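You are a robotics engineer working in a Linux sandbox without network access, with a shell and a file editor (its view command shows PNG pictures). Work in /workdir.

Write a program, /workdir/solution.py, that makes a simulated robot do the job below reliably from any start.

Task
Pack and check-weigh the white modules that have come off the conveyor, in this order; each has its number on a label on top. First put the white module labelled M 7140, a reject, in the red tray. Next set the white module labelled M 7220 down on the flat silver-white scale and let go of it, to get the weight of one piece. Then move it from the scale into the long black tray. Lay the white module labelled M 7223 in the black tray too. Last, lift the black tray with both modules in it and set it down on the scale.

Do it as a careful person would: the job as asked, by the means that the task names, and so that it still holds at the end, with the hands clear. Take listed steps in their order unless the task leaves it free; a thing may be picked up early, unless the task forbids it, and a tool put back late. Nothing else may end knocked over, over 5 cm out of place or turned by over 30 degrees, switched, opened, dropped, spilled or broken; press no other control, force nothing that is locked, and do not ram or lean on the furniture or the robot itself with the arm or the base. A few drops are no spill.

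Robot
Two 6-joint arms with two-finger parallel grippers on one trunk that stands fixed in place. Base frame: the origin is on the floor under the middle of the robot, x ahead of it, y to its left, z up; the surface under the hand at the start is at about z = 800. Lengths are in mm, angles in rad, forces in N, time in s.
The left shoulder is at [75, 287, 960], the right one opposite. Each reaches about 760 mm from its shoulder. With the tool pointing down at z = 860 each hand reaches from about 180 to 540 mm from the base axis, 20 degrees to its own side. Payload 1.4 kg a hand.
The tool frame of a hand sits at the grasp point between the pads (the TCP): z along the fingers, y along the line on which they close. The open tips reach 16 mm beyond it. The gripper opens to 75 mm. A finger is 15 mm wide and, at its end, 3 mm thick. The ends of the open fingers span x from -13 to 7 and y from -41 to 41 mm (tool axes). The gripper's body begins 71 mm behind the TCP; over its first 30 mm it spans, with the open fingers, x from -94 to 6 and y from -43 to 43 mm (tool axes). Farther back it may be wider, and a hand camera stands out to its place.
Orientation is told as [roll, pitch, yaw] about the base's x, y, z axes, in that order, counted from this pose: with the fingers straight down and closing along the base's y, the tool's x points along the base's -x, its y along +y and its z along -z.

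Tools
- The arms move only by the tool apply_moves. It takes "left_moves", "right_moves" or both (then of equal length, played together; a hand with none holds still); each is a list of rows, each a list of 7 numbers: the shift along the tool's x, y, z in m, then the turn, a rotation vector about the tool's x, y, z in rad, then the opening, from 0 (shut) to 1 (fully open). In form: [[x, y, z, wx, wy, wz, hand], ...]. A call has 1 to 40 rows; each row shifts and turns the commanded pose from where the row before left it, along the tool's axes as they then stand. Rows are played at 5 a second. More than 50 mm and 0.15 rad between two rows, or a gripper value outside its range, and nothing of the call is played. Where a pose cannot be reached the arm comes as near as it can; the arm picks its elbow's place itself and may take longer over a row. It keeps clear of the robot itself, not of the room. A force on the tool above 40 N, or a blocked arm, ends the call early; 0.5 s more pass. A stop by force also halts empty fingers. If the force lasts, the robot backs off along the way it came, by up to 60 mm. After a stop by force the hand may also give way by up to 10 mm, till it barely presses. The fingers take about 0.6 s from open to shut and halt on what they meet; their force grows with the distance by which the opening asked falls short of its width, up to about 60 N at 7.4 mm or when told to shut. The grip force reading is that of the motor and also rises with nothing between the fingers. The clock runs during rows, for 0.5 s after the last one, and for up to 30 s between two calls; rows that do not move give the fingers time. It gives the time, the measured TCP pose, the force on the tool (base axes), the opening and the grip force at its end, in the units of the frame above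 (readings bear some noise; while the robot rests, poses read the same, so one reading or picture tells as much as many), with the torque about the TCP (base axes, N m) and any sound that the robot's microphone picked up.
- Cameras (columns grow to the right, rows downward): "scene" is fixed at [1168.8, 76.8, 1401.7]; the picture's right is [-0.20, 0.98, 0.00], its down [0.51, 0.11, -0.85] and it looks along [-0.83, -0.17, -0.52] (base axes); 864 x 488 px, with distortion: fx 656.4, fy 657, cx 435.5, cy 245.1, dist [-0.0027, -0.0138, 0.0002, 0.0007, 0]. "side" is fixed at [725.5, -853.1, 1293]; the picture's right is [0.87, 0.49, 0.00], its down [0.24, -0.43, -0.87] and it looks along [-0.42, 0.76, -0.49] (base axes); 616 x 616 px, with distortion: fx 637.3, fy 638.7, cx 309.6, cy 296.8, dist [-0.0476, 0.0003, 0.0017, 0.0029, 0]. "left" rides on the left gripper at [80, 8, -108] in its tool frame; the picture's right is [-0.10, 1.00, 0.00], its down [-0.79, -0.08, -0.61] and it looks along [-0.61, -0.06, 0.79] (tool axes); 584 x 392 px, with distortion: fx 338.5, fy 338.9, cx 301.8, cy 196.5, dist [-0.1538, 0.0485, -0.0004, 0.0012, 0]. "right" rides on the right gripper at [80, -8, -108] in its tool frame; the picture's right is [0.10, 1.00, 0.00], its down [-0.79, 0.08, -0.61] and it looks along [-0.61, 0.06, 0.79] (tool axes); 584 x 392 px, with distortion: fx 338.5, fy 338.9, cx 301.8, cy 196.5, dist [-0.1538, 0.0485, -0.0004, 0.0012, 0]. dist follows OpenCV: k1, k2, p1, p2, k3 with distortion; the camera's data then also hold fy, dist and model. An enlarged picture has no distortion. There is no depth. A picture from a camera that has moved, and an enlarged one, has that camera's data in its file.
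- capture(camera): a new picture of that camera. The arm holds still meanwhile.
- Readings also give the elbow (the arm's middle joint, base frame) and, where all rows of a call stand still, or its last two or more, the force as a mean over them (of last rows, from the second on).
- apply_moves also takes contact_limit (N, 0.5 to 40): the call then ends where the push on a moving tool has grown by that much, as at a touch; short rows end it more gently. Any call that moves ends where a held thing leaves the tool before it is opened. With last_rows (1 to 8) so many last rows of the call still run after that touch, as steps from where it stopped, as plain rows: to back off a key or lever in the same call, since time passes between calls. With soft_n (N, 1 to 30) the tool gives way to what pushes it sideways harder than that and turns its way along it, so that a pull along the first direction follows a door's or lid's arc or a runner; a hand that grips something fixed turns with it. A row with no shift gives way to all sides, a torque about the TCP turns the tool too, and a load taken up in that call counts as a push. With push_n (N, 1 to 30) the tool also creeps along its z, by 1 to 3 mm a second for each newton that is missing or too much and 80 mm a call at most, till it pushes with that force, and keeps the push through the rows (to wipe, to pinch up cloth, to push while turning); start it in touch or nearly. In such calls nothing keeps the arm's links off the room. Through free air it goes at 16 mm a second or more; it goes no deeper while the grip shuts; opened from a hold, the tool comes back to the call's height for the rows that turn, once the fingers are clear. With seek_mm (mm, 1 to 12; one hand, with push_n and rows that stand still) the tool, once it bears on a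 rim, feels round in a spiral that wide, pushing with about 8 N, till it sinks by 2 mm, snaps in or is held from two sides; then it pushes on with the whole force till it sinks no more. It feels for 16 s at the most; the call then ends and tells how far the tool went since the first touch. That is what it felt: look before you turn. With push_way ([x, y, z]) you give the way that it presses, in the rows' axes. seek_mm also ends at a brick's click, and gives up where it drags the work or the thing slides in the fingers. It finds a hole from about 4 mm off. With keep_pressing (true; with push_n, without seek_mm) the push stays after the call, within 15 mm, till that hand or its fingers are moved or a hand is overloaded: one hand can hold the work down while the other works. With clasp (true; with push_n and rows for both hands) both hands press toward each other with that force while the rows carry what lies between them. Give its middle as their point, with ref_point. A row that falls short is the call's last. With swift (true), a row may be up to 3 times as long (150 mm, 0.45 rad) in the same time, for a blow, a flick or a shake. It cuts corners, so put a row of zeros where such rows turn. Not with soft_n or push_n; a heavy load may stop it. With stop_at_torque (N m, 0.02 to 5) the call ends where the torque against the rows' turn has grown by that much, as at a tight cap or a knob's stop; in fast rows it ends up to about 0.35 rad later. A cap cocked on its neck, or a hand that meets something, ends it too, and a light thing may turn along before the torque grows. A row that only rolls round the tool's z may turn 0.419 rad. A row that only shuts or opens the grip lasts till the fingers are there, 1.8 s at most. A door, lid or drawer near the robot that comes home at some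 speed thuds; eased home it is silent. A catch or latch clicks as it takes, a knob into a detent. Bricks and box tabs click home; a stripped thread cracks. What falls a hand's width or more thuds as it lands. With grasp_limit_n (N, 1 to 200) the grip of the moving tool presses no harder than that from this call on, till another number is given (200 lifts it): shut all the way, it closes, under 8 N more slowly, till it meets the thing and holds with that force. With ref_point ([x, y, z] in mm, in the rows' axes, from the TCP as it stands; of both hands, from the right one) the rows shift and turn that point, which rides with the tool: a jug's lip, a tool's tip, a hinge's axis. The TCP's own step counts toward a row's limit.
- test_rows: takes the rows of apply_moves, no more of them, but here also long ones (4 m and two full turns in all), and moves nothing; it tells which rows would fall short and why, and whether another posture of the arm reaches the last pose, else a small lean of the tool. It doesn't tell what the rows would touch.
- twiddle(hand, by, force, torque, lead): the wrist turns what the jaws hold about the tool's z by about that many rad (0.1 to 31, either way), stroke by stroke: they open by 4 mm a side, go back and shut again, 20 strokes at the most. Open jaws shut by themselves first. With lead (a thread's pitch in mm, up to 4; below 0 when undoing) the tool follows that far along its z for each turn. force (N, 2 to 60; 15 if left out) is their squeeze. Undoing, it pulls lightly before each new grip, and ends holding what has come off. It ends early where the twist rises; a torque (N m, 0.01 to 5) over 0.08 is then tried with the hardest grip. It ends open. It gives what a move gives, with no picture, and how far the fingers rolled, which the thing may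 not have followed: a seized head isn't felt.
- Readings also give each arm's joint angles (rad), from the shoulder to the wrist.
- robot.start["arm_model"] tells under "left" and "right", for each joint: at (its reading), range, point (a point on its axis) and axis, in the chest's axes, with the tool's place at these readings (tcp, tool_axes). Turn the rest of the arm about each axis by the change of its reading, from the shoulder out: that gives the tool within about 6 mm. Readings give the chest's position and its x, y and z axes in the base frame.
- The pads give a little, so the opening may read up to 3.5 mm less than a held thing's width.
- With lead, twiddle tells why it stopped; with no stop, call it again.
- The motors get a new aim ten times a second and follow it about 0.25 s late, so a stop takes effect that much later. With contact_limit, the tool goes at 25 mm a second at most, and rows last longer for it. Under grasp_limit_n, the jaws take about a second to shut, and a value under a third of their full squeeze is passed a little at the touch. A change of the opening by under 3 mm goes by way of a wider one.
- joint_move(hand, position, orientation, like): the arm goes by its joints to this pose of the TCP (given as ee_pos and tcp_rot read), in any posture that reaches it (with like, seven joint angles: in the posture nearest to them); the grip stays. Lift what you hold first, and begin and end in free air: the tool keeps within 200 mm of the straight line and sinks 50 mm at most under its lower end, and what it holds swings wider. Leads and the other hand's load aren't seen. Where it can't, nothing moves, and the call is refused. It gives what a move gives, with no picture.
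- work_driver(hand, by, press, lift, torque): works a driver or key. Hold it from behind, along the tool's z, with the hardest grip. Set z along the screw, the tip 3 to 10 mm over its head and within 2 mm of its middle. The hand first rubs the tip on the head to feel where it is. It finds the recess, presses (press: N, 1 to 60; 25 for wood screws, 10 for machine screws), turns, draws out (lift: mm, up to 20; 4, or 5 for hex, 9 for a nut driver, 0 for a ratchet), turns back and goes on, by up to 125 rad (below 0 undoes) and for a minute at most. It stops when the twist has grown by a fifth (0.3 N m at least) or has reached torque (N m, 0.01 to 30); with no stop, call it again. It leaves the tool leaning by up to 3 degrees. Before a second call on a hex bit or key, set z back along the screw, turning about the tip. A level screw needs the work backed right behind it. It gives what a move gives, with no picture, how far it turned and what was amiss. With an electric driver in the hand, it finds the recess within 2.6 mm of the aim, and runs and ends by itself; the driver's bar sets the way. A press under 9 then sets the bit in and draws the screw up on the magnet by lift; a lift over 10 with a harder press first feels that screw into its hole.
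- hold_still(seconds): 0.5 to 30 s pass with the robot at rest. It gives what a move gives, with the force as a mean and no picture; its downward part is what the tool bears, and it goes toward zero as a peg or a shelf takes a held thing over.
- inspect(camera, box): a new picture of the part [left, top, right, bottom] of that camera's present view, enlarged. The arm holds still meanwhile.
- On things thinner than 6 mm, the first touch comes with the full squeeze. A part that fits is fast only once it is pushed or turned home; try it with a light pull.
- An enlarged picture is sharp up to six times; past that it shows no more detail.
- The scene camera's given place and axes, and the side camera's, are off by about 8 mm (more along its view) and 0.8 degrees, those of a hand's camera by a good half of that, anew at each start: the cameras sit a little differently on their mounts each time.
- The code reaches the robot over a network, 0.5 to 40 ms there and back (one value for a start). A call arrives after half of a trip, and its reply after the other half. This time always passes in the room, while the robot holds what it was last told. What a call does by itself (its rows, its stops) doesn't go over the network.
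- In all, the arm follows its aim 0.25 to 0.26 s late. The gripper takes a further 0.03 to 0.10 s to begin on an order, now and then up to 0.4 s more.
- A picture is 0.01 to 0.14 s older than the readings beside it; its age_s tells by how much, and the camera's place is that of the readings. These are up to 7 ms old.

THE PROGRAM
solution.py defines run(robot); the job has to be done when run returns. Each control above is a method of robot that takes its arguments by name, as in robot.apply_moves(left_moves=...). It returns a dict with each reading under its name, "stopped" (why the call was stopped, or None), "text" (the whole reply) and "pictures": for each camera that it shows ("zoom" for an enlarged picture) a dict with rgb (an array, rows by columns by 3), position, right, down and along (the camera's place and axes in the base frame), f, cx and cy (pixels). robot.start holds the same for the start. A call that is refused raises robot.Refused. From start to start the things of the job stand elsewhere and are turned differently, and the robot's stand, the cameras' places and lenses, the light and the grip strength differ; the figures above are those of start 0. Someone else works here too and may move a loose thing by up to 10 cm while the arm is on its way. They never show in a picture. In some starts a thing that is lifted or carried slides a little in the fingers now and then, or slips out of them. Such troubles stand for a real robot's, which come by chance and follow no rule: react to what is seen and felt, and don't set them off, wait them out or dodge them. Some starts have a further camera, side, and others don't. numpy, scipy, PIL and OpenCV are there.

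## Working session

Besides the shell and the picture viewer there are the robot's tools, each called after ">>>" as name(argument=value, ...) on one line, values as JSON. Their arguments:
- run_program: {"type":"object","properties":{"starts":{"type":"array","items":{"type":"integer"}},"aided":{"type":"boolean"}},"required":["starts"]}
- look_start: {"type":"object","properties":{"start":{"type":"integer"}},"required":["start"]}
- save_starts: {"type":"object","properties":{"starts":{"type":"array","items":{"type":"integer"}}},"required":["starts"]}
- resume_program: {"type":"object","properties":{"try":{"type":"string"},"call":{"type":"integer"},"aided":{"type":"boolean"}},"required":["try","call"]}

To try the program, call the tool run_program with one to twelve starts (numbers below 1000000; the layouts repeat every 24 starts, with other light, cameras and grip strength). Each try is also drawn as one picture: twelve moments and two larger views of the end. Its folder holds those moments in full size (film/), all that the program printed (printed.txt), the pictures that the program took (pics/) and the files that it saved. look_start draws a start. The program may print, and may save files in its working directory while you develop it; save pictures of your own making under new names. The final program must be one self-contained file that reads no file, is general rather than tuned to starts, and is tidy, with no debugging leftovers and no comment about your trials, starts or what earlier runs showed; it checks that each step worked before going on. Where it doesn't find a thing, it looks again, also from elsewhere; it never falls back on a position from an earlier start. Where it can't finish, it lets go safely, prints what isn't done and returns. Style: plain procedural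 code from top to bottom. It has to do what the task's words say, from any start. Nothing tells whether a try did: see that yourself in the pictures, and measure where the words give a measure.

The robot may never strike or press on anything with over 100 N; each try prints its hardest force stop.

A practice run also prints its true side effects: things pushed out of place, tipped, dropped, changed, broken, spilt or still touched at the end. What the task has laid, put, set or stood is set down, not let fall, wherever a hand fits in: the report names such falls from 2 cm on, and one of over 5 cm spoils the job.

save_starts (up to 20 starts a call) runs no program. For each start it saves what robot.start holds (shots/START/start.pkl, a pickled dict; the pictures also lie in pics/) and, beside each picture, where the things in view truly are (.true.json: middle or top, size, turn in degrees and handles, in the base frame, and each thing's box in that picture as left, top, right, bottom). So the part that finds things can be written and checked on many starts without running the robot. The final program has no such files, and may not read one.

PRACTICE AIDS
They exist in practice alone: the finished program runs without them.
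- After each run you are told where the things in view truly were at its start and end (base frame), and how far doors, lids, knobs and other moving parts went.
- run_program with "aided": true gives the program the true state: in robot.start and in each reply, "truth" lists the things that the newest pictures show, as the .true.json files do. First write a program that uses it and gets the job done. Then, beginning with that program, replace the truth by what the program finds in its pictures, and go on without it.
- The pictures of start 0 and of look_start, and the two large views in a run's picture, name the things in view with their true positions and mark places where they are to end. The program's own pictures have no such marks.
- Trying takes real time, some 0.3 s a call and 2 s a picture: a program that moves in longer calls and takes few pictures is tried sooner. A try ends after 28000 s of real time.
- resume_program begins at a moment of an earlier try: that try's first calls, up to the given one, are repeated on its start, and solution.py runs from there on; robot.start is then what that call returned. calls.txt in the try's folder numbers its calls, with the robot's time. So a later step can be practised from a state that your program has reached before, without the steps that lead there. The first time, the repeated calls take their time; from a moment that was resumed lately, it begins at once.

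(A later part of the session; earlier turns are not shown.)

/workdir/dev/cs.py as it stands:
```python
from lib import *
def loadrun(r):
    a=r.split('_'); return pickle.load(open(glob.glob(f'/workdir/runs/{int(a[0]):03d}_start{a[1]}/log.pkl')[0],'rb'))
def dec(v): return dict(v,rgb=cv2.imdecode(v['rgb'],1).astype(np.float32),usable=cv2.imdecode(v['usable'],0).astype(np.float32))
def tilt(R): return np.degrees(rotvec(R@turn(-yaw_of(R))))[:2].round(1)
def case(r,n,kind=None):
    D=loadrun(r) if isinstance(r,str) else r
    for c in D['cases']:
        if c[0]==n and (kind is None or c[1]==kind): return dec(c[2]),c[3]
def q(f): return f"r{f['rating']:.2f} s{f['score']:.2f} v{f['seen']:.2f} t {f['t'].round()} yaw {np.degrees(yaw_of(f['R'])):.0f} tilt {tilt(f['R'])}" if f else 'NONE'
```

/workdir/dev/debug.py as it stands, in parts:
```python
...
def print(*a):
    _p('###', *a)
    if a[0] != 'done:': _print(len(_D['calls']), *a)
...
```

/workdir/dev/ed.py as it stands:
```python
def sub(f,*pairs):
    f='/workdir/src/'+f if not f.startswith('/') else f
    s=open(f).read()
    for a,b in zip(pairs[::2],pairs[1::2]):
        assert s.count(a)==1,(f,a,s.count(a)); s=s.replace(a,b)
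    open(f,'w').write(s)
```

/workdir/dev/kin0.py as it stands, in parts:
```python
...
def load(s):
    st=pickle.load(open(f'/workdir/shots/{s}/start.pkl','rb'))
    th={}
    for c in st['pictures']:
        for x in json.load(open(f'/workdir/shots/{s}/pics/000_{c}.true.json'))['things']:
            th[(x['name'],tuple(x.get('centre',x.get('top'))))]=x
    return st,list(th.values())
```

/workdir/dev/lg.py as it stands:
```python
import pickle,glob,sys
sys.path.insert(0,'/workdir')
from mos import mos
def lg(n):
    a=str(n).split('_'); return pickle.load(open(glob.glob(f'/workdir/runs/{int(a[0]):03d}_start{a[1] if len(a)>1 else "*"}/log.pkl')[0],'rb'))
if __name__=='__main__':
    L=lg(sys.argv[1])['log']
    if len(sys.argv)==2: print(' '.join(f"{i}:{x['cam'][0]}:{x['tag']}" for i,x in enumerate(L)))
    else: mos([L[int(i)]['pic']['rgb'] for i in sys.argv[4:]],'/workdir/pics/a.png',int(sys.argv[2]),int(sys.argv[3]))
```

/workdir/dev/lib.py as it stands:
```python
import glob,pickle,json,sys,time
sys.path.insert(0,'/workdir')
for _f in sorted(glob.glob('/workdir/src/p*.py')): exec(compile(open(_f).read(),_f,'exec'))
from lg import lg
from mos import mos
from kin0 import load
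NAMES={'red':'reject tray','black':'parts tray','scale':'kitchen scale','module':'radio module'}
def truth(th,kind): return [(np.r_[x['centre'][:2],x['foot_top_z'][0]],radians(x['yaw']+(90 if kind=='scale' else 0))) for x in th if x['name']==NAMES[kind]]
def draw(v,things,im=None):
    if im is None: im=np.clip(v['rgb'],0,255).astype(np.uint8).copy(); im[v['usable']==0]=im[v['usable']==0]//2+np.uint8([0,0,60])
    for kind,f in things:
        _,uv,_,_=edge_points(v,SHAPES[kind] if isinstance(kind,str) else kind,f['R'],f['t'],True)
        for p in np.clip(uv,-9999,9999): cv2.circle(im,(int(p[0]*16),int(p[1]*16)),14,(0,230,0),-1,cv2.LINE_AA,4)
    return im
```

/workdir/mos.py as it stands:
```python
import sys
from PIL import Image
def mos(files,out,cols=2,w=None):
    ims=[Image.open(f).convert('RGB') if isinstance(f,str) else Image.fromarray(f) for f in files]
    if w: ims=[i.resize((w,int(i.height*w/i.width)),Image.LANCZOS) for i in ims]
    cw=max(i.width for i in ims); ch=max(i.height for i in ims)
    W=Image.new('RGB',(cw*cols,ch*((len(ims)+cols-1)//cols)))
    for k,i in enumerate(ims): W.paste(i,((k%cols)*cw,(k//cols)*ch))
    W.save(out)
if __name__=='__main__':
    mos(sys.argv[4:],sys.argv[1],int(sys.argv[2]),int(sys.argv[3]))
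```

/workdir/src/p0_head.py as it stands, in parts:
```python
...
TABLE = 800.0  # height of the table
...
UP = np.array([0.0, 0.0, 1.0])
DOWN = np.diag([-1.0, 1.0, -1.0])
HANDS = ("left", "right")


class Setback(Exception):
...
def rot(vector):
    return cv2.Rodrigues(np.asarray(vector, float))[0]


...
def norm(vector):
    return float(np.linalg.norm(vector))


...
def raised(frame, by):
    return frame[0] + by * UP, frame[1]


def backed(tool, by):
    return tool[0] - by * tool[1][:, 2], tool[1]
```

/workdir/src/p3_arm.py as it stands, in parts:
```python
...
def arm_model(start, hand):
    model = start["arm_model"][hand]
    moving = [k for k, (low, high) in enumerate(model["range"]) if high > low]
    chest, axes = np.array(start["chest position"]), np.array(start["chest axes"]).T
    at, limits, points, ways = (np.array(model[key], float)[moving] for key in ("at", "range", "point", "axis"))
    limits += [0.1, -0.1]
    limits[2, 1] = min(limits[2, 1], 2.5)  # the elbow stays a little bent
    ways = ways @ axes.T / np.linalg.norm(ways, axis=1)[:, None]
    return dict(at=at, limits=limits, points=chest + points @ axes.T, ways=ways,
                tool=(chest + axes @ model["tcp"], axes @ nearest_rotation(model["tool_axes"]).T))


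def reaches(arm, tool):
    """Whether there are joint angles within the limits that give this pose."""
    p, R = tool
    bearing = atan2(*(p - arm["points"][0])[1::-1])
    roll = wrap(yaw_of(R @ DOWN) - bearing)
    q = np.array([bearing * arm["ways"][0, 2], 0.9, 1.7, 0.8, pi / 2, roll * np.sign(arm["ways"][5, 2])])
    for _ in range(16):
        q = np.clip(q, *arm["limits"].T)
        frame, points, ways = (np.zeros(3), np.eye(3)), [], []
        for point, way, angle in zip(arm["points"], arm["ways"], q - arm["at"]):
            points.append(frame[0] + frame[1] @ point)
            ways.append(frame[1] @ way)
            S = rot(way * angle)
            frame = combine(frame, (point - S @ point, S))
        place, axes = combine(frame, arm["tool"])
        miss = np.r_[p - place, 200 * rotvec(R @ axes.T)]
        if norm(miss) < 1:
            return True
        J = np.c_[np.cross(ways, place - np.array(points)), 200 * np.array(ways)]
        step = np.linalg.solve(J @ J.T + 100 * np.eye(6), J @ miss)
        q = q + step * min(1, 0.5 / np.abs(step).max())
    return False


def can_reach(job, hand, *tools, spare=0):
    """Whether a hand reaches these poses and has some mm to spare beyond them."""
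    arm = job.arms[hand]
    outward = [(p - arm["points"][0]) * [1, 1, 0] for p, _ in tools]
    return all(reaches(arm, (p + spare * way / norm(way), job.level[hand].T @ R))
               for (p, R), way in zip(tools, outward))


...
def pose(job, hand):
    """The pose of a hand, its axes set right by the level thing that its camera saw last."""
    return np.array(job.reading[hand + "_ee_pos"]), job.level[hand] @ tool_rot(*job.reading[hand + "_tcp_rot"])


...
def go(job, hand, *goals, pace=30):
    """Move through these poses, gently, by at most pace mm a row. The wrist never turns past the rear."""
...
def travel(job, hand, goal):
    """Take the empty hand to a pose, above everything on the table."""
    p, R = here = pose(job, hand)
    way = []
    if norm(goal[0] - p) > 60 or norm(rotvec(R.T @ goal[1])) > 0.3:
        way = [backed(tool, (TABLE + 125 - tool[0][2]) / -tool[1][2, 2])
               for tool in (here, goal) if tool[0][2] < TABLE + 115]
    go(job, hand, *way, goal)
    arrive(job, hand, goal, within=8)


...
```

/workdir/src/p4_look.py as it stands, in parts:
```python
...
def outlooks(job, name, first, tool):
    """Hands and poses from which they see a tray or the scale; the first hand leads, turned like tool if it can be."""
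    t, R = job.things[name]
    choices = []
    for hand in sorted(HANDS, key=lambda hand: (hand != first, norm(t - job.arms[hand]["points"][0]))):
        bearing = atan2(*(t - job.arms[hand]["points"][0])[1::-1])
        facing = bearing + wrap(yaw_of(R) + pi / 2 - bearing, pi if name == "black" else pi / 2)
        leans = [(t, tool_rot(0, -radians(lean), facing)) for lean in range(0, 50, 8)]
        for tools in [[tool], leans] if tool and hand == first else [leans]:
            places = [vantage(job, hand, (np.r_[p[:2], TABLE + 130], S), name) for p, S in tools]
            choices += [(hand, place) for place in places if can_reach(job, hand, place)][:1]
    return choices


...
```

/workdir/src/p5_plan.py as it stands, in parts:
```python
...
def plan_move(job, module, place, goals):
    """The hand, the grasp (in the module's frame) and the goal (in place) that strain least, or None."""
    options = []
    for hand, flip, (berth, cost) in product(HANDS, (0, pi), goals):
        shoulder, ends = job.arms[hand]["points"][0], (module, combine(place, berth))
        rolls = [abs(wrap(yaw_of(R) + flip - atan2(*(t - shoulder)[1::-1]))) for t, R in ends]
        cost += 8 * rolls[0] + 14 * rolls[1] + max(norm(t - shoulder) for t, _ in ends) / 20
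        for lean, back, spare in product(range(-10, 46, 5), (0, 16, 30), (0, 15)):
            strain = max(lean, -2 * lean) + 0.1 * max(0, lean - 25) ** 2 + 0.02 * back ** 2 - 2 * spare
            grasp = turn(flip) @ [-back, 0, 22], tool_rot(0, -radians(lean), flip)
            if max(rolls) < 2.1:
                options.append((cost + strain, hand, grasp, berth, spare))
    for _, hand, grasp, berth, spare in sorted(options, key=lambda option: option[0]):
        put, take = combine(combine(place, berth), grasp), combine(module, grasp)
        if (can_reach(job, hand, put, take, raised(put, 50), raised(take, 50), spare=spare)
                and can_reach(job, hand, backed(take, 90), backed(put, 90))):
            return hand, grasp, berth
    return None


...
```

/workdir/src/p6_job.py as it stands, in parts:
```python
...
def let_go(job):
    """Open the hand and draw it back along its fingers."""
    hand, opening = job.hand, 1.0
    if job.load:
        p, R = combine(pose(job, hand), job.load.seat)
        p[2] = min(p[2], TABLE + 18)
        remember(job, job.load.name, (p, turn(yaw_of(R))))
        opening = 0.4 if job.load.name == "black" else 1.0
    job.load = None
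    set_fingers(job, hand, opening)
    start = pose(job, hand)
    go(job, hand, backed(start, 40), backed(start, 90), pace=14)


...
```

```bash
cd /workdir && cat src/p2_vision.py; cat dev/debug.py; cat dev/t5.py; cat dev/ed.py
```

```text
# ---------------------------------------------------------------- pictures

def make_view(picture):
    """A picture without distortion, with its camera and a mask of the usable pixels."""
    rgb = picture["rgb"]
    height, width = rgb.shape[:2]
    K = np.array([[picture["f"], 0, picture["cx"]],
                  [0, picture.get("fy", picture["f"]), picture["cy"]], [0, 0, 1]])
    usable = np.ones((height, width), np.float32)
    if "dist" in picture:
        pad = int(0.06 * width)
        wider = K + [[0, 0, pad], [0, 0, pad], [0, 0, 0]]
        mx, my = cv2.initUndistortRectifyMap(K, np.array(picture["dist"], float), None, wider,
                                             (width + 2 * pad, height + 2 * pad), cv2.CV_32FC1)
        rgb = cv2.remap(rgb, mx, my, cv2.INTER_CUBIC, borderMode=cv2.BORDER_REPLICATE)
        usable = ((mx > 2) & (mx < width - 3) & (my > 2) & (my < height - 3)).astype(np.float32)
        K = wider
    return dict(rgb=rgb.astype(np.float32), usable=usable, K=K, p=np.array(picture["position"], float),
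                R=nearest_rotation([picture["right"], picture["down"], picture["along"]]))


def project(view, points):
    seen = (np.asarray(points, float) - view["p"]) @ view["R"].T @ view["K"].T
    return seen[..., :2] / np.maximum(seen[..., 2:], 1)


def pixels_per_mm(view, point):
    return view["K"][0, 0] / max((point - view["p"]) @ view["R"][2], 60)


def pixel_size(view, R, t):
    """The mm that one pixel covers along the x and the y of a face."""
    return 1 / np.linalg.norm(project(view, t + R.T[:2]) - project(view, t), axis=1).clip(0.1)


def hide(view, points, margin=5):
    """Mark what lies behind a convex body as not usable."""
    depth = (np.asarray(points) - view["p"]) @ view["R"][2]
    if depth.max() < 20:
        return
    points = points + np.outer(np.maximum(20 - depth, 0), view["R"][2])
    outline = cv2.convexHull(project(view, points).astype(np.int32))
    cv2.fillConvexPoly(view["usable"], outline, 0)
    cv2.polylines(view["usable"], [outline], True, 0, 2 * margin)


def flatten(view, image, R, centre, half, step):
    """The image as seen squarely on a plane: columns along its x, rows along its y."""
    n = np.round(np.array(half) / step).astype(int)
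    corner = centre - step * (R[:, :2] @ n) - view["p"]
    H = view["K"] @ view["R"] @ np.c_[R[:, :2] * step, corner]
    return cv2.warpPerspective(image, H, (2 * int(n[0]) + 1, 2 * int(n[1]) + 1),
                               flags=cv2.INTER_LINEAR | cv2.WARP_INVERSE_MAP)


def sample(image, at):
    at = np.clip(at, -9999, 9999).astype(np.float32)
    return cv2.remap(image, at[..., 0], at[..., 1], cv2.INTER_LINEAR)


def contrast(view, kind):
    """Two channels in which the edges of this kind of thing show; the first one gives their sign."""
    r, g, b = cv2.split(cv2.GaussianBlur(view["rgb"], (0, 0), 0.6) + 20)
    if kind == "red":
        return cv2.merge([np.log((g + b) / (2 * r) + 0.5), 0 * r])
    if kind == "black":
        light = np.where(r > 1.6 * g, 275, np.maximum(r, g))
        return cv2.merge([np.log(np.minimum(light, np.percentile(light[view["usable"] > 0], 85)) + 50), 0 * r])
    if kind == "fingers":
        return cv2.merge([np.log(np.maximum(r, g)), 0 * r])
    return cv2.merge([np.log(r + g + b), 2 * np.log(g / r)])


# ---------------------------------------------------------------- fitting a shape to a picture

def edge_points(view, shape, R, t, fine):
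    """Points on the edges in view, their pixels, their normals in the picture and their signs."""
    eye = R.T @ (view["p"] - t)
    sharp = fine and norm(np.subtract(*project(view, np.array([[28, 0, 30], [32, 0, 30]]) @ R.T + t))) > 4
    lines = [(a, b, sign) for a, b, face, sign in shape["lines"] + (shape["fine"] if sharp else [])
             if np.dot(eye - a, face) > 0.2 * norm(eye - a)]
    hull = shape["hull"]
    if len(hull):
        order = cv2.convexHull(project(view, hull @ R.T + t).astype(np.float32), clockwise=True,
                               returnPoints=False).ravel()
        lines += [(a, b, shape["sign"]) for a, b in zip(hull[order], hull[np.roll(order, -1)])
                  if fine or not shape["fine"] or max(a[2], b[2]) > 5]
    a, b, sign = (np.array(column, float) for column in zip(*lines))
    count = np.round(np.linalg.norm(b - a, axis=1) / shape["gap"]).astype(int)
    line = np.repeat(np.arange(len(a)), count)
    share = (np.arange(len(line)) - np.repeat(np.cumsum(count) - count, count) + 0.5) / count[line]
    points = a[line] + (b - a)[line] * share[:, None]
    pixels = project(view, points @ R.T + t)
    way = project(view, (points + 0.01 * (b - a)[line]) @ R.T + t) - pixels
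    way /= np.linalg.norm(way, axis=1)[:, None] + 1e-9
    return points, pixels, np.c_[-way[:, 1], way[:, 0]], sign[line]


def find_edges(view, image, pixels, normals, signs, reach, scale, rim):
    """Offsets and strengths of the edges met along each normal, and which points are in view.

    An edge with a stronger one up to rim mm beyond it is the inner side of a rim and does not count.
    """
    blur, rim = max(0.7, reach / 12), int(rim * scale)
    reach += rim
    steps = np.arange(-reach - 2, reach + 3)
    at = pixels[:, None] + steps[None, :, None] * normals[:, None]
    aside = normals[:, None, ::-1] * [1, -1] * max(1, 0.6 * scale)
    profile = sum(sample(image, at + k * aside) for k in (-1, 0, 1)) / 3
    profile = cv2.GaussianBlur(profile, (2 * int(2 * blur) + 1, 1), blur - 0.3)
    usable = sample(view["usable"], at) > 0.99
    slope = (profile[:, 2:] - profile[:, :-2]) * blur / 1.4
    slope = np.where(signs[:, None] == 0, np.linalg.norm(slope, axis=2), slope[..., 0] * signs[:, None])
    if rim:
        slope = cv2.morphologyEx(np.maximum(slope, 0), cv2.MORPH_TOPHAT, np.ones((1, 2 * int(4 + 2 * blur) - 1)))
    before, here, after = slope[:, :-2], slope[:, 1:-1], slope[:, 2:]
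    peak = (here >= before) & (here > after) & (here > 0.004) & usable[:, 4:] & usable[:, :-4]
    beyond = cv2.dilate(here * peak, np.uint8([[0] + [1] * rim]), anchor=(0, 0)) if rim else 0
    peak &= beyond < 0.5 * here
    offset = steps[2:-2] + 0.5 * (before - after) / np.minimum(before - 2 * here + after, -1e-6)
    seen = usable[:, reach] & usable[:, reach + 4]
    return offset, np.where(peak & seen[:, None], here, 0), seen


def fit(view, image, shape, R, t, prior, widths):
    """Draw a pose onto the edges of the picture, looking ever less far (mm) for them.

    prior is (R, t, spread along and about its axes). The result's "score" is the
    share of the visible edge that was met, "seen" the share of the edge that is visible.
    """
    prior_R, prior_t, spread = prior
    axes = np.kron(np.eye(2), prior_R)
    stiffness = axes / np.array(spread, float) ** 2 @ axes.T
    for width in widths:
        scale = pixels_per_mm(view, t)
        reach = int(max(3, width * scale + 0.5))
        points, pixels, normals, signs = edge_points(view, shape, R, t, width <= 2)
        offset, slope, seen = find_edges(view, image, pixels, normals, signs, reach, scale, shape["rim"])
        if seen.sum() < 12:
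            return dict(R=R, t=t, score=0.0, seen=0.0, play=np.linalg.inv(stiffness))
        strength = slope / (slope + shape["firm"] * max(1, width / 4))  # far off, only bold edges draw
        moved, rows = np.zeros(len(points)), np.arange(len(points))
        for share in (0.7, 0.5, 0.4, 0.3, 0.25, 0.2):
            miss = offset - moved[:, None]
            closeness = 1 / (1 + (miss / max(0.8, share * reach)) ** 2)
            best = (strength * closeness).argmax(1)
            weight = (strength * closeness ** 2)[rows, best] / max(3, 0.7 * reach) ** 2
            levers = points @ R.T
            local = (levers + t - view["p"]) @ view["R"].T
            depth = np.maximum(local[:, 2:], 1)
            pull = np.c_[normals, -(normals * local[:, :2] / depth).sum(1)] * view["K"][0, 0] / depth @ view["R"]
            J = np.c_[pull, np.cross(levers, pull)]
            drift = np.r_[t - prior_t, rotvec(R @ prior_R.T)]
            play = np.linalg.inv(J.T @ (J * weight[:, None]) + stiffness)
            step = play @ (J.T @ (weight * miss[rows, best]) - stiffness @ drift)
            t, R = t + step[:3], rot(step[3:]) @ R
            moved = ((project(view, points @ R.T + t) - pixels) * normals).sum(1)
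    met = (strength * np.exp(-0.5 * ((offset - moved[:, None]) / max(1.2, 0.7 * scale)) ** 2)).max(1)
    return dict(R=R, t=t, score=float(met[seen].mean()), seen=float(seen.mean()), play=play)


# ---------------------------------------------------------------- searching for a shape

def peaks(scores, yaws, centre, step, count, apart):
    """The best places in a stack of score maps (one for each yaw) as (score, place, yaw)."""
    best, which = scores.max(0), scores.argmax(0)
    middle = (np.array(best.shape[::-1]) - 1) / 2
    found = []
    for _ in range(count):
        _, score, _, (column, row) = cv2.minMaxLoc(best)
        shift = step * (np.array([column, row]) - middle)
        found.append((score, centre + np.r_[shift, 0], yaws[which[row, column]]))
        cv2.circle(best, (column, row), int(apart / step), -9, -1)
    return found


def search_outline(view, kind, centre, half, yaws, count):
    """Places on a level surface where the outline of a tray or of the scale may be."""
    shape, step = SHAPES[kind], 3.0
    a, b = shape["half"]
    n, pad = np.round(np.array(half) / step).astype(int), int(np.hypot(a, b) / step) + 2
    image = cv2.GaussianBlur(contrast(view, kind), (0, 0), max(0.5, pixels_per_mm(view, centre)))
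    ys, xs = np.mgrid[-n[1] - pad:n[1] + pad + 1, -n[0] - pad:n[0] + pad + 1] * step
    layers = []
    for z in (shape["height"] - 2, 2 if shape["sign"] else 12):
        plane = (np.eye(3), centre + z * UP, (n + pad) * step, step)
        level = cv2.GaussianBlur(flatten(view, image, *plane), (0, 0), 1.0)
        usable = cv2.erode(flatten(view, view["usable"], *plane), np.ones((5, 5))) > 0.99
        gx, gy = cv2.Sobel(level, cv2.CV_32F, 1, 0) / 8, cv2.Sobel(level, cv2.CV_32F, 0, 1) / 8
        if shape["sign"]:
            gx, gy = gx[..., :1], gy[..., :1]
        layers.append((gx, gy, np.sqrt((gx ** 2 + gy ** 2).sum(2)) + 1e-6, usable))
    away = np.dstack([xs + centre[0] - view["p"][0], ys + centre[1] - view["p"][1]])
    marks = [(x, y, side) for side, (nx, ny) in enumerate([(1, 0), (0, 1), (-1, 0), (0, -1)])
             for s in np.arange(12 - (b if nx else a), (b if nx else a) - 8, 9)
             for x, y in [(nx * a + abs(ny) * s, ny * b + abs(nx) * s)]]
    if kind == "scale":
        marks += [(-86 + 9.5 * cos(k * pi / 2), -55 + 9.5 * sin(k * pi / 2), k) for k in range(4)] * 3
        marks += [(x, y, 0) for x in (-98, -74) for y in range(-24, 25, 12)]
    scores = np.zeros((len(yaws), 2 * n[1] + 1, 2 * n[0] + 1), np.float32)
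    for score, yaw in zip(scores, yaws):
        evidence = []
        for side in range(4):
            nx, ny = cos(yaw + side * pi / 2), sin(yaw + side * pi / 2)
            maps = []
            for gx, gy, size, usable in layers:
                along = gx * nx + gy * ny
                along = np.maximum(along[..., 0], 0) if shape["sign"] else np.linalg.norm(along, axis=2)
                maps.append(np.where(usable, (along / size) ** 6 * size / (size + 2.5 * shape["firm"]), 0.2))
            evidence.append(np.where(away @ [nx, ny] > 0, *maps))
        for x, y, side in marks:
            column, row = np.round(turn(yaw)[:2, :2] @ [x, y] / step).astype(int) + pad
            score += evidence[side][row:row + score.shape[0], column:column + score.shape[1]] / len(marks)
    return peaks(scores, yaws, centre, step, count, 30)


def print_pattern(yaw, step, border):
    """Brightness of a module's lid, and of the darker ground within border of it, with its mask."""
    n = int((60 + border) / step)
    ys, xs = np.mgrid[-3 * n - 1:3 * n + 2, -3 * n - 1:3 * n + 2] * step / 3
    x, y = cos(yaw) * xs + sin(yaw) * ys, cos(yaw) * ys - sin(yaw) * xs
    outside = np.maximum(np.abs(x) - 49, np.abs(y) - 30)
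    light = np.where(outside > 0, 0.7, 1.0)
    for x0, x1, y0, y1, darkness in PRINT:
        light[(x > x0) & (x < x1) & (y > y0) & (y < y1)] = 1 - darkness * (0.5 if border > 0 else 1)
    light = cv2.GaussianBlur(np.where(outside < border, light, 0.7 if border > 0 else 1), (0, 0), 2.5)
    return light[1::3, 1::3].astype(np.float32), (outside[1::3, 1::3] < border).astype(np.float32)


def search_lid(view, centre, half, yaws, count, level=np.eye(3), border=-4):
    """Places where a module may stand on a plane through centre, told by its print."""
    step = 2.5 if border > 0 else 2.0
    pad = int((60 + border) / step)
    plane = (level, centre + 30 * level[:, 2], (np.round(np.array(half) / step) + pad) * step, step)
    grey = cv2.GaussianBlur(view["rgb"].mean(2), (0, 0), max(0.3, 0.8 * pixels_per_mm(view, centre)))
    usable = (flatten(view, view["usable"], *plane) > 0.99).astype(np.float32)
    light = flatten(view, grey, *plane) / 255 * usable
    scores = []
    for yaw in yaws:
        pattern, mask = print_pattern(yaw, step, border)
        pattern = (pattern - np.average(pattern, weights=mask)) * mask
        area, total, squares, ink, overlap = (
            cv2.matchTemplate(image, kernel, cv2.TM_CCORR) for image, kernel in
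            [(usable, mask), (light, mask), (light ** 2, mask), (usable, pattern), (light, pattern)])
        mean = total / np.maximum(area, 1)
        variance = np.maximum(squares - total * mean, 0) + mask.sum() * 0.02 ** 2
        scores.append((overlap - ink * mean) / np.sqrt(variance) / norm(pattern))
    return [(score, centre + level @ (place - centre), yaw)
            for score, place, yaw in peaks(np.array(scores), yaws, centre, step, count, 40)]


def dark_cover(view, R, t):
    """How well the black tray, if it stood there, would account for the dark part of the picture."""
    light, usable = np.log(view["rgb"][::2, ::2, :2].max(2) + 70), view["usable"][::2, ::2] > 0
    outline = cv2.convexHull((project(view, body("black", (t, R))) / 2).clip(-9999, 9999).astype(np.int32))
    outside = cv2.fillConvexPoly(np.ones(light.shape, np.uint8), outline, 0)
    apart = 2 * cv2.distanceTransform(outside, cv2.DIST_L2, 3) / pixels_per_mm(view, t)
    inner, around = usable & (apart == 0), usable & (apart > 0) & (apart < 70)
    if min(inner.sum(), around.sum()) < 50:
        return 0.0
    tray, ground = np.percentile(light[inner], 40), np.percentile(light[around], 70)
    dark, white = light < tray + 0.4 * (ground - tray), light > ground
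    cover = np.sum(dark & inner) / (np.sum(inner & ~white | around & dark) + 0.3 * np.sum(inner & white))
    return float(1.3 * cover * np.clip((ground - tray) / 0.3, 0, 1))


def likeness(view, kind, R, t):
    """How well the face of a fitted shape looks as that of its kind does, from 0 to about 1."""
    if kind == "black":
        return dark_cover(view, R, t)
    a, b = SHAPES[kind]["half"]
    step = 2.0
    plane = (R, t + SHAPES[kind]["height"] * R[:, 2], (a + 24, b + 24), step)
    smooth = cv2.GaussianBlur(view["rgb"], (0, 0), max(0.3, 0.8 * pixels_per_mm(view, t)))
    face = flatten(view, smooth, *plane) + 1
    usable = flatten(view, view["usable"], *plane) > 0.99
    grey = face.mean(2)
    y, x = (np.indices(grey.shape).T - (np.array(grey.shape) - 1) / 2).T * step
    outside = np.maximum(np.abs(x) - a, np.abs(y) - b)
    inner, around = usable & (outside < -6), usable & (outside > 8)
    if inner.sum() < 100 or around.sum() < 50:
        return 0.0
    if kind == "red":
        return min(1.0, 2 * np.mean(face[inner][:, 0] > 1.4 * face[inner][:, 1]))
    if kind == "module":
        ink = np.zeros_like(grey)
        for x0, x1, y0, y1, darkness in PRINT:
            ink[(x > x0) & (x < x1) & (y > y0) & (y < y1)] = darkness
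        pixel = pixel_size(view, R, t + 30 * R[:, 2])
        blur_x, blur_y = np.hypot(0.8, 0.5 * pixel)
        ink, light = (cv2.GaussianBlur(image, (0, 0), blur_x + more, sigmaY=blur_y + more)
                      for image, more in ((ink, 0.3), (grey, 0)))
        white = np.percentile(light[inner], 70) / np.percentile(grey[around], 50)
        ink, light = ink[inner], (light / np.where(inner, light, 1).max(0))[inner]
        match = -np.mean((ink - ink.mean()) * (light - light.mean())) / (ink.std() + 1e-6) / (light.std() + 0.005)
        glare = np.clip(pixel.max() / pixel.min() - 1.7, 0, 0.9)  # at a grazing look the print fades
        return float(np.clip(match / 0.7, glare, 1) * np.clip((white - 0.4) / 0.3, 0, 1))
    # The scale is told by its greenish display and its dark button.
    marks = []
    for apart, shade, enough in [
            (np.maximum(np.abs(x + 86) - 12, np.abs(y) - 30), np.log(face[..., 1] / grey), 0.015),
            (np.hypot(x + 86, y + 55) - 10, -np.log(grey), 0.5)]:
        mark, pan = usable & (apart < -1), usable & (apart > 2) & (apart < 9)
        in_view = mark.sum() > 0.5 * np.sum(apart < -1) and pan.sum() > 30
        marks.append((np.percentile(shade[mark], 70) - np.percentile(shade[pan], 70)) / enough if in_view else 0.7)
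    return float(0.25 + 0.75 * np.clip(marks, 0, 1).mean())


def read_number(view, R, t):
    """The four digits on a module's label, or None where they are not clear."""
    plane = (R * [1, -1, -1], t + R @ [-12.95, -11.3, 30.3], (12.4, 6), 5.2 / 26)
    pixel = pixel_size(view, *plane[:2])
    if pixel.max() > 1.6 or flatten(view, view["usable"], *plane)[12:-12, 8:-8].min() < 0.99:
        return None
    ink = -flatten(view, view["rgb"].mean(2), *plane)
    blur_x, blur_y = 4 + 10 * pixel
    matches = []
    for strokes in DIGITS:
        points = np.array([[4.6 + 1.85 * int(x), 33.5 - 3 * int(y)] for x, y in strokes.split()])
        drawn = cv2.polylines(np.zeros((164, 104), np.float32), [np.int32(4 * points + 2)], False, 1, 23)
        drawn = cv2.GaussianBlur(drawn, (0, 0), blur_x, sigmaY=blur_y)[2::4, 2::4]
        match = cv2.matchTemplate(ink, drawn, cv2.TM_CCOEFF_NORMED)
        matches.append([cv2.dilate(match, np.ones((3, 3)))[:, 26 * k:26 * k + 21] for k in range(4)])
    matches = np.array(matches).reshape(10, 4, -1)
    best = matches[:, :, matches.max(0).sum(0).argmax()]
    ranked = np.sort(best, axis=0)
    if ranked[-1].min() < 0.72 or (ranked[-1] - ranked[-2]).min() < 0.04:
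        return None
    return "".join(map(str, best.argmax(0)))


def rate(view, image, kind, R, t, prior, widths):
    """Fit a shape and give the result a "rating" from 0 to 1."""
    found = fit(view, image, SHAPES[kind], R, t, prior, widths)
    found["rating"] = found["score"] * found["seen"] ** 0.3
    if found["rating"] > 0.1:
        found["rating"] *= likeness(view, kind, found["R"], found["t"])
    return found


def settle(view, kind, starts, spread, count=2):
    """Fits from these poses, best first. The best few are shaken where they have play, to get them off wrong edges."""
    image = contrast(view, kind)
    widths = (7, 4, 2, 1) if kind == "module" else (16, 9, 5, 2.5)
    wide = [(28,) + widths] if kind == "black" and spread[0] > 8 else []
    fits = [(rate(view, image, kind, R, t, (R, t, spread), reach), (R, t, spread))
            for R, t in starts for reach in [widths] + wide]
    fits.sort(key=lambda pair: -pair[0]["rating"])
    results = []
    for best, prior in fits:
        if count and all(norm(best["t"] - other["t"]) > 5 for other in results):
            count -= 1
            axes = np.kron(np.eye(2), prior[0])
            sizes = np.minimum(2 * np.array(spread), [1.4 * widths[1]] * 3 + [0.05] * 3)
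            for k in (4, 3, 2, 0, 1, 4, 2):
                way = axes.T @ best["play"] @ axes[:, k]
                way = axes @ way / max(abs(way[k]) / sizes[k], np.abs(way / sizes).max() / 2)
                tries = [rate(view, image, kind, rot(step[3:]) @ best["R"], best["t"] + step[:3], prior, widths[1:])
                         for step in (way, -way)]
                best = max([best] + tries, key=lambda found: found["rating"])
        results.append(best)
    return sorted(results, key=lambda found: -found["rating"])




# ======== practice-only tracing
import pickle as _pk, traceback as _tb, time as _tm
_D = dict(calls=[], truth={}, job=None, n=0, views=[])
_NM = {'reject tray': 'red', 'parts tray': 'black', 'kitchen scale': 'scale', 'radio module': 'module'}
def _r(x, n=0): return np.round(np.asarray(x, float), n).tolist() if n else np.round(np.asarray(x, float)).astype(int).tolist()
def _p(*a): _D['trace'].append(f"[{len(_D['calls'])} t={_D['job'].reading['t'] if _D['job'] else 0:.0f}] " + ' '.join(map(str, a)))
_print = print
def print(*a):
    _p('###', *a)
    if a[0] != 'done:': _print(len(_D['calls']), *a)
def _case(fn, v, *a): _D['cases'].append((len(_D['calls']), fn, dict(v, rgb=cv2.imencode('.png', v['rgb'].astype(np.uint8))[1], usable=cv2.imencode('.png', v['usable'].astype(np.uint8))[1]), a))
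class _Rob:
    def __init__(s, r): s.r = r; s.start = r.start; s.Refused = r.Refused
    def __getattr__(s, n):
        def f(**k):
            r = getattr(s.r, n)(**k)
            q = {a: b for a, b in r.items() if a != 'text'}
            if q.get('pictures'): q['pictures'] = {c: dict(v, rgb=cv2.imencode('.png', v['rgb'])[1].tobytes()) for c, v in q['pictures'].items()}
            _D['calls'].append((n, k, q))
            if r.get('truth'): _D['truth'] = r['truth']
            return r
        return f
def _true(name, t):
    c = [x for x in _D['truth'] if _NM.get(x['name']) == kind_of(name)]
    if not c: return ''
    x = min(c, key=lambda x: norm(np.array(x['centre']) - t)); return f"err {_r(t - np.r_[x['centre'][:2], x['foot_top_z'][0]])}"
def _wrap(name, after=None, before=None):
    g = globals()[name]
    def f(*a, **k):
        if before: before(*a, **k)
        r = g(*a, **k)
        if after: after(r, *a, **k)
        return r
    globals()[name] = f
def _show(view, kind, f, tag):
    im = np.clip(view['rgb'], 0, 255).astype(np.uint8); im[view['usable'] == 0] //= 2
    if f:
        for p in np.clip(edge_points(view, SHAPES[kind], f['R'], f['t'], True)[1], -9999, 9999): cv2.circle(im, (int(p[0] * 16), int(p[1] * 16)), 16, (0, 230, 0), -1, cv2.LINE_AA, 4)
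    cv2.putText(im, f"{len(_D['calls'])} {tag}", (5, 22), 0, .7, (255, 255, 0), 2)
    _D['views'].append((len(_D['calls']), kind, f['rating'] if f else 0, cv2.imencode('.jpg', im[..., ::-1])[1].tobytes()))
def _q(f): return f"r{f['rating']:.2f} s{f['score']:.2f} v{f['seen']:.2f} tilt {_r(np.degrees(rotvec(f['R'] @ turn(-yaw_of(f['R']))))[:2], 1)}" if f else 'NONE'
_wrap('sight_module', lambda r, job, v, l: (_case('module', v, l, job.things[l], r), _show(v, 'module', r, l), _p('module', l, _q(r))))
_wrap('sight_place', lambda r, job, v, kind, *a: (_case('place', v, kind, SimpleNamespace(things=dict(job.things), load=job.load and SimpleNamespace(name=job.load.name)), a, r), _show(v, kind, r, kind), _p('place', kind, _q(r), 'shift', r and _r(r['t'] - job.things[kind][0]))))
_wrap('remember', lambda r, job, n, fr: _p('   ->', n, _r(r[0]), round(np.degrees(yaw_of(r[1]))), _true(n, r[0])))
_wrap('spot', lambda r, job, c, names: _p('spot', c, sorted(r)))
_wrap('touch_down', lambda r, job, h, g: _p('touch', round(r, 1), 'xy', _r((pose(job, h)[0] - g[0])[:2]), 'F', job.reading[h + '_contact_force']))
_wrap('take_hold', lambda r, job, n, *a: _p('hold', n, job.reading[job.hand + '_grip_width'], 'tool in thing', _r(invert(job.load.seat)[0], 1)))
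_wrap('view_with_load', lambda r, job: _p('seat', _r(invert(job.load.seat)[0], 1), 'lean', round(np.degrees(tilt_of(job.load.seat[1] @ DOWN)), 1), 'w', job.reading[job.hand + '_grip_width'], 'z', job.reading[job.hand + '_ee_pos'][2]))
_wrap('pick_module', before=lambda job, h, l, g: _p('PICK', l, h, 'lean', round(np.degrees(tilt_of(g[1] @ DOWN))), _r(g[0])))
_wrap('pinch_tray', before=lambda job, h, g: _p('PINCH', h, 'lean', round(np.degrees(tilt_of(g[1] @ DOWN))), _r(g[0])))
_wrap('pull_tray', before=lambda job: _p('PULL'))
_wrap('survey', before=lambda job: _D.update(job=job))
_run = run
def run(robot):
    _D.update(calls=[], views=[], cases=[], trace=[], job=None, truth={})
    try: _run(_Rob(robot))
    except Exception: print(_tb.format_exc())
    finally:
        _pk.dump(dict(start=dict(robot.start), calls=_D['calls'], views=_D['views'], cases=_D['cases']), open('log.pkl', 'wb')); open('trace.txt', 'w').write('\n'.join(_D['trace']) + '\n'); print('END t', _D['job'].reading['t'], 'cpu', round(_tm.process_time()))
from lib import *
for s in range(24):
    st,th=load(s)
    job=SimpleNamespace(arms={h:arm_model(st,h) for h in HANDS},things={},packed={},level={h:np.eye(3) for h in HANDS})
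    ms=sorted(truth(th,'module'),key=lambda a:a[0][1])
    for n,m in zip((REJECT,SECOND,SAMPLE),ms): job.things[n]=(m[0],turn(m[1]))
    for k in('red','black','scale'):
        t=truth(th,k); job.things[k]=(t[0][0],turn(t[0][1])) if t else (np.array([600,-250 if s==3 else -150,800.]),turn(0))
    o=f"{s:2d} {job.things['black'][0][:2].round()} {np.degrees(wrap(yaw_of(job.things['black'][1])-pi/2,pi)):3.0f}"; t0=time.time()
    for lab,d in((REJECT,'red'),(SAMPLE,'scale'),(SAMPLE,'black'),(SECOND,'black')):
        p=plan_move(job,job.things[lab],job.things[d],berths(job,lab,d))
        if p:
            o+=f" | {p[0][0]} {np.degrees(tilt_of(p[1][1]@DOWN)):2.0f} {abs(p[1][0][0]):2.0f}"+(f' at {p[2][0][0]:3.0f}' if d=='black' else ''); job.things[lab]=combine(job.things[d],p[2])
            if d=='black': job.packed[lab]=p[2]
        else: o+=' | NONE'
    p=plan_carry(job,job.things['black'],35); o+=f" | {p and (p[0][0], round(np.degrees(np.arcsin(abs(p[1][1][0,2])))))}"
    print(o,f'{time.time()-t0:.1f}s')
def sub(f,*pairs):
    f='/workdir/src/'+f if not f.startswith('/') else f
    s=open(f).read()
    for a,b in zip(pairs[::2],pairs[1::2]):
        assert s.count(a)==1,(f,a,s.count(a)); s=s.replace(a,b)
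    open(f,'w').write(s)
```

```bash
cd /workdir/dev && cat lib.py | head -40; python3 - <<'E'
from lib import *
st,th=load(22)
for h in HANDS:
    a=arm_model(st,h); print(h,a['limits'].round(2).tolist(),a['at'].round(2),a['points'].round().tolist(),a['ways'].round(2).tolist())
E
ls; ls ../ ; cat d12.py
```

```text
import glob,pickle,json,sys,time
sys.path.insert(0,'/workdir')
for _f in sorted(glob.glob('/workdir/src/p*.py')): exec(compile(open(_f).read(),_f,'exec'))
from lg import lg
from mos import mos
from kin0 import load
NAMES={'red':'reject tray','black':'parts tray','scale':'kitchen scale','module':'radio module'}
def truth(th,kind): return [(np.r_[x['centre'][:2],x['foot_top_z'][0]],radians(x['yaw']+(90 if kind=='scale' else 0))) for x in th if x['name']==NAMES[kind]]
def draw(v,things,im=None):
    if im is None: im=np.clip(v['rgb'],0,255).astype(np.uint8).copy(); im[v['usable']==0]=im[v['usable']==0]//2+np.uint8([0,0,60])
    for kind,f in things:
        _,uv,_,_=edge_points(v,SHAPES[kind] if isinstance(kind,str) else kind,f['R'],f['t'],True)
        for p in np.clip(uv,-9999,9999): cv2.circle(im,(int(p[0]*16),int(p[1]*16)),14,(0,230,0),-1,cv2.LINE_AA,4)
    return im
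left [[-2.48, 2.92], [-1.44, 1.96], [0.13, 2.5], [-1.44, 1.44], [0.13, 3.01], [-1.96, 1.96]] [0.46 0.14 1.48 1.51 1.56 0.45] [[60.0, 300.0, 919.0], [78.0, 291.0, 960.0], [111.0, 275.0, 1222.0], [333.0, 166.0, 1269.0], [369.0, 148.0, 1196.0], [334.0, 165.0, 1160.0]] [[0.0, 0.0, -1.0], [0.44, 0.9, 0.0], [0.44, 0.9, 0.0], [0.44, 0.9, 0.0], [0.9, -0.44, 0.01], [-0.0, 0.01, 1.0]]
right [[-2.48, 2.92], [-1.44, 1.96], [0.13, 2.5], [-1.44, 1.44], [0.13, 3.01], [-1.96, 1.96]] [-0.52  0.09  1.62  1.43  1.58 -0.51] [[60.0, -300.0, 919.0], [78.0, -310.0, 960.0], [98.0, -321.0, 1223.0], [316.0, -445.0, 1248.0], [351.0, -465.0, 1174.0], [316.0, -446.0, 1138.0]] [[0.0, 0.0, 1.0], [0.49, 0.87, 0.0], [0.49, 0.87, 0.0], [0.49, 0.87, 0.0], [-0.87, 0.49, -0.0], [-0.0, -0.01, -1.0]]
avg.pkl
blackfeat.pkl
bm.py
bp.py
c10.py
c11.py
c2.py
c3.py
c4.py
c5.py
c6.py
c7.py
c8.py
c9.py
cand.py
cand_8_1.pkl
cand_8_2.pkl
cand_8_3.pkl
cand_8_4.pkl
cand_8_5.pkl
cand_8_6.pkl
cand_9_10.pkl
cand_9_11.pkl
cand_9_2.pkl
cand_9_4.pkl
cand_9_5.pkl
cand_9_7.pkl
cand_9_8.pkl
cand_9_9.pkl
cs.py
d1.py
d10.py
d11.py
d12.py
d2.py
d3.py
d4.py
d5.py
d6.py
d7.py
d8.py
d9.py
debug.py
e1.py
e2.py
ed.py
explib.py
f1.py
f2.py
f3.py
g1.py
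g2.py
g3.py
g4.py
g5.py
g6.py
g7.py
g8.py
g9.py
kin0.py
kinpart.py
lg.py
lib.py
reach.py
scalecand.pkl
sm.py
t1.py
t2.py
t3.py
t4.py
t5.py
t6.py
tops.pkl
tr.sh
v0.py
v1.py
v2.py
vw.py
dev
mk.sh
mos.py
pics
runs
shots
solution.py
src
start0
summ.py
from cs import *
A=[]
for d in sorted(glob.glob('/workdir/runs/0[01][89023]_*/log.pkl')):
    D=pickle.load(open(d,'rb'))
    for i,(n,k,r) in enumerate(D.get('calls',[])):
        for h in HANDS:
            if h+'_moves' in k and h+'_moment' in r: A.append((d.split('/')[-2],i+1,h,np.delete(r[h+'_joint angles'],2),norm(r[h+'_moment']),r[h+'_ee_pos'],r[h+'_grip_width']))
for a in A:
    if a[4]>.7: print('M',*a)
for h in HANDS:
    for lo in np.arange(-.8,.8,.2):
        B=[a for a in A if a[2]==h and lo<a[3][5]<lo+.2 and a[3][2]<1.0]
        if B: m=max(B,key=lambda a:a[3][3]); print(h,round(lo,1),len(B),m[0],m[1],m[3],round(m[4],2))
```

```bash
cd /workdir && cp -r src src_013 && cd dev && python3 t5.py > /tmp/t5_old.txt; python3 - <<'E'
from ed import sub
sub('p3_arm.py',
'''    limits[2, 1] = min(limits[2, 1], 2.5)  # the elbow stays a little bent
''','''    limits[ELBOW, 0] = 0.35  # never quite straight
''',
'''def reaches(arm, tool):
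    """Whether there are joint angles within the limits that give this pose."""''',
'''def joint_angles(arm, tool):
    """Joint angles within the limits that give this pose, or None."""''',
'''        if norm(miss) < 1:
            return True
''','''        if norm(miss) < 1:
            return q
''',
'''        q = q + step * min(1, 0.5 / np.abs(step).max())
    return False
''','''        q = q + step * min(1, 0.5 / np.abs(step).max())
    return None
''',
'''def can_reach(job, hand, *tools, spare=0):
    """Whether a hand reaches these poses and has some mm to spare beyond them."""
    arm = job.arms[hand]
    outward = [(p - arm["points"][0]) * [1, 1, 0] for p, _ in tools]
    return all(reaches(arm, (p + spare * way / norm(way), job.level[hand].T @ R))
               for (p, R), way in zip(tools, outward))
''','''def can_reach(job, hand, *tools, easily=False):
    """Whether a hand reaches these poses. Easily is: not stretched, and the less so the more the wrist is bent."""
    for p, R in tools:
        q = joint_angles(job.arms[hand], (p, job.level[hand].T @ R))
        if q is None or easily and q[ELBOW] < max(0.65, 3 * (q[WRIST] - 1)):
            return False
    return True


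def eased(job, hand, tool):
    """A pose in free air, leaned outward as far as the arm needs to reach it easily."""
    p, R = tool
    across = np.cross(p - job.arms[hand]["points"][0], UP)
    leaned = [(p, rot(lean * across / norm(across)) @ R) for lean in np.arange(0, 0.45, 0.06)]
    return next((choice for choice in leaned if can_reach(job, hand, choice, easily=True)), tool)
''',
'''    p, R = here = pose(job, hand)
    way = []
''','''    p, R = here = pose(job, hand)
    goal, way = eased(job, hand, goal), []
''',
'''        way = [backed(tool, (TABLE + 125 - tool[0][2]) / -tool[1][2, 2])
''','''        way = [eased(job, hand, backed(tool, (TABLE + 125 - tool[0][2]) / -tool[1][2, 2]))
''')
sub('p0_head.py','HANDS = ("left", "right")\n','HANDS = ("left", "right")\nELBOW, WRIST = 2, 3  # among the six joints that move\n')
sub('p4_look.py','if can_reach(job, hand, place)][:1]','if can_reach(job, hand, place, easily=True)][:1]')
sub('p5_plan.py',
'for lean, back, spare in product(range(-10, 46, 5), (0, 16, 30), (0, 15)):','for lean, back, easily in product(range(-10, 46, 5), (0, 16, 30), (False, True)):',
'- 2 * spare','- 30 * easily',
'options.append((cost + strain, hand, grasp, berth, spare))','options.append((cost + strain, hand, grasp, berth, easily))',
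'for _, hand, grasp, berth, spare in sorted','for _, hand, grasp, berth, easily in sorted',
'raised(take, 50), spare=spare)','raised(take, 50), easily=easily)')
sub('p6_job.py','go(job, hand, backed(start, 40), backed(start, 90), pace=14)','go(job, hand, backed(start, 40), eased(job, hand, backed(start, 90)), pace=14)')
E
python3 t5.py > /tmp/t5_new.txt; paste -d'\n' /tmp/t5_old.txt /tmp/t5_new.txt | cut -c1-110
```

```text
 0 [566. -34.]  10 | r  0  0 | l  0  0 | l 25 16 at  75 | r 25  0 at -75 | ('l', 20) 0.3s
 0 [566. -34.]  10 | r  0  0 | l  0  0 | l 25 16 at  75 | r 25  0 at -75 | ('l', 20) 0.3s
 1 [586. -67.]   1 | r 15  0 | l  5  0 | l 35 16 at  75 | r 25  0 at -75 | ('l', 35) 0.6s
 1 [586. -67.]   1 | r 15  0 | l  5  0 | l 35 16 at  75 | r 25  0 at -75 | ('l', 35) 0.5s
 2 [603. -31.]   1 | r 15  0 | l  5  0 | l 35 16 at  75 | r 30  0 at -75 | ('l', 30) 0.5s
 2 [603. -31.]   1 | r 15  0 | l  5  0 | l 35 16 at  75 | r 30  0 at -75 | ('l', 30) 0.5s
 3 [630.   5.]   0 | r 25  0 | l 10  0 | l 35 16 at -75 | r 40  0 at  75 | ('l', 35) 0.8s
 3 [630.   5.]   0 | r 25  0 | l 15  0 | l 35 16 at -75 | r 35 16 at  75 | ('l', 35) 0.7s
 4 [630. 143.]   0 | r 25 16 | l 15  0 | l 25 16 at -75 | l 40  0 at  75 | ('l', 10) 0.7s
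 4 [630. 143.]   0 | r 25  0 | l 15  0 | l 25 16 at -75 | l 40  0 at  75 | ('l', 10) 0.6s
 5 [643. -25.]  21 | r 10  0 | l 10  0 | l 45 30 at -75 | r 40 30 at  75 | None 1.5s
 5 [643. -25.]  21 | r 10  0 | l 10  0 | l 45 16 at -75 | r 40 16 at  75 | None 1.3s
 6 [580. -85.]   0 | r  5  0 | l  5  0 | l 40  0 at -75 | r 25  0 at  75 | ('l', 35) 0.6s
 6 [580. -85.]   0 | r  5  0 | l  5  0 | l 35 16 at -75 | r 20  0 at  75 | ('l', 35) 0.5s
 7 [563. 100.]   9 | r 10  0 | l  0  0 | l 15  0 at  75 | r 35 16 at -75 | ('l', 10) 0.5s
 7 [563. 100.]   9 | r 10  0 | l  0  0 | l 15  0 at  75 | r 35 16 at -75 | ('l', 10) 0.4s
 8 [619.  22.] -23 | r 10  0 | l  5  0 | l 40  0 at -75 | l 35 30 at  75 | None 0.9s
 8 [619.  22.] -23 | r 10  0 | l  5  0 | l 35 16 at -75 | l 35 30 at  75 | None 0.8s
 9 [608. -31.]   0 | r 15  0 | l  5  0 | l 35 16 at -75 | r 30 16 at  75 | ('l', 35) 0.6s
 9 [608. -31.]   0 | r 15  0 | l  5  0 | l 35 16 at -75 | r 30 16 at  75 | ('l', 35) 0.6s
10 [616.  31.] -50 | r  0  0 | l  0  0 | l 30 16 at -75 | l 45 30 at  75 | ('l', 25) 1.7s
10 [616.  31.] -50 | r  0  0 | l  0  0 | l 30 16 at -75 | l 45 30 at  75 | ('l', 25) 1.8s
11 [548.  30.]   0 | r  5  0 | l  0  0 | l 20  0 at -75 | r 25  0 at  75 | ('l', 10) 0.2s
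11 [548.  30.]   0 | r  5  0 | l  0  0 | l 20  0 at -75 | r 25  0 at  75 | ('l', 10) 0.2s
12 [580.  62.]   0 | r 15  0 | l  5  0 | l 25  0 at -75 | r 35 16 at  75 | ('l', 10) 0.4s
12 [580.  62.]   0 | r 15  0 | l  5  0 | l 25  0 at -75 | r 35  0 at  75 | ('l', 10) 0.4s
13 [634. -90.]  -9 | r  0  0 | l  5  0 | l 45 30 at  75 | r 30 16 at -75 | None 1.0s
13 [634. -90.]  -9 | r  0  0 | l  5  0 | l 45 30 at  75 | r 30  0 at -75 | None 1.0s
14 [630.  79.]   0 | r  5  0 | l 15  0 | l 30 16 at -75 | r 45 30 at  75 | ('l', 20) 1.1s
14 [630.  79.]   0 | r  5  0 | l 15  0 | l 30 16 at -75 | r 45 16 at  75 | ('l', 20) 1.0s
15 [ 533. -107.]  -9 | r  5  0 | l  0  0 | l 30 16 at -75 | r 10  0 at  75 | ('l', 25) 0.3s
15 [ 533. -107.]  -9 | r  5  0 | l  0  0 | l 30 16 at -75 | r 10  0 at  75 | ('l', 25) 0.3s
16 [596. -73.] -15 | r 15  0 | l  5  0 | l 35 30 at -75 | r 25  0 at  75 | None 0.6s
16 [596. -73.] -15 | r 15  0 | l  5  0 | l 35 30 at -75 | r 25  0 at  75 | None 0.6s
17 [577.   7.] -11 | r  0  0 | l  0  0 | l 25 16 at  75 | r 25 16 at -75 | ('l', 10) 0.3s
17 [577.   7.] -11 | r  0  0 | l  0  0 | l 25 16 at  75 | r 25 16 at -75 | ('l', 10) 0.3s
18 [580. 105.]   0 | r 20  0 | l  5  0 | l 20  0 at -75 | l 30 16 at  75 | ('l', 10) 0.3s
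18 [580. 105.]   0 | r 20  0 | l  5  0 | l 20  0 at -75 | l 30 16 at  75 | ('l', 10) 0.3s
19 [ 577. -133.]   0 | r 15  0 | l 10  0 | l 45 16 at -75 | r 20  0 at  75 | ('r', 30) 0.8s
19 [ 577. -133.]   0 | r 15  0 | l 15  0 | l 40 30 at -75 | r 20  0 at  75 | ('r', 30) 0.8s
20 [580. -64.]   0 | r 15  0 | l  5  0 | l 35 16 at -75 | r 25  0 at  75 | ('l', 30) 0.4s
20 [580. -64.]   0 | r 15  0 | l  5  0 | l 35  0 at -75 | r 25  0 at  75 | ('l', 30) 0.4s
21 [651. 140.]   3 | r 25  0 | l 15  0 | l 30 16 at  75 | l 40 30 at -75 | None 0.8s
21 [651. 140.]   3 | r 25  0 | l 15  0 | l 30 16 at  75 | l 40 30 at -75 | None 0.9s
22 [530.  56.]   0 | r 10  0 | l  0  0 | l 15  0 at -75 | r 25  0 at  75 | ('l', 10) 0.2s
22 [530.  56.]   0 | r 10  0 | l  0  0 | l 15  0 at -75 | r 25  0 at  75 | ('l', 10) 0.3s
23 [589. -60.] -12 | r 15  0 | l  5  0 | l 35 16 at -75 | r 25  0 at  75 | ('l', 35) 0.5s
23 [589. -60.] -12 | r 15  0 | l  5  0 | l 35 16 at -75 | r 25  0 at  75 | ('l', 35) 0.5s
```

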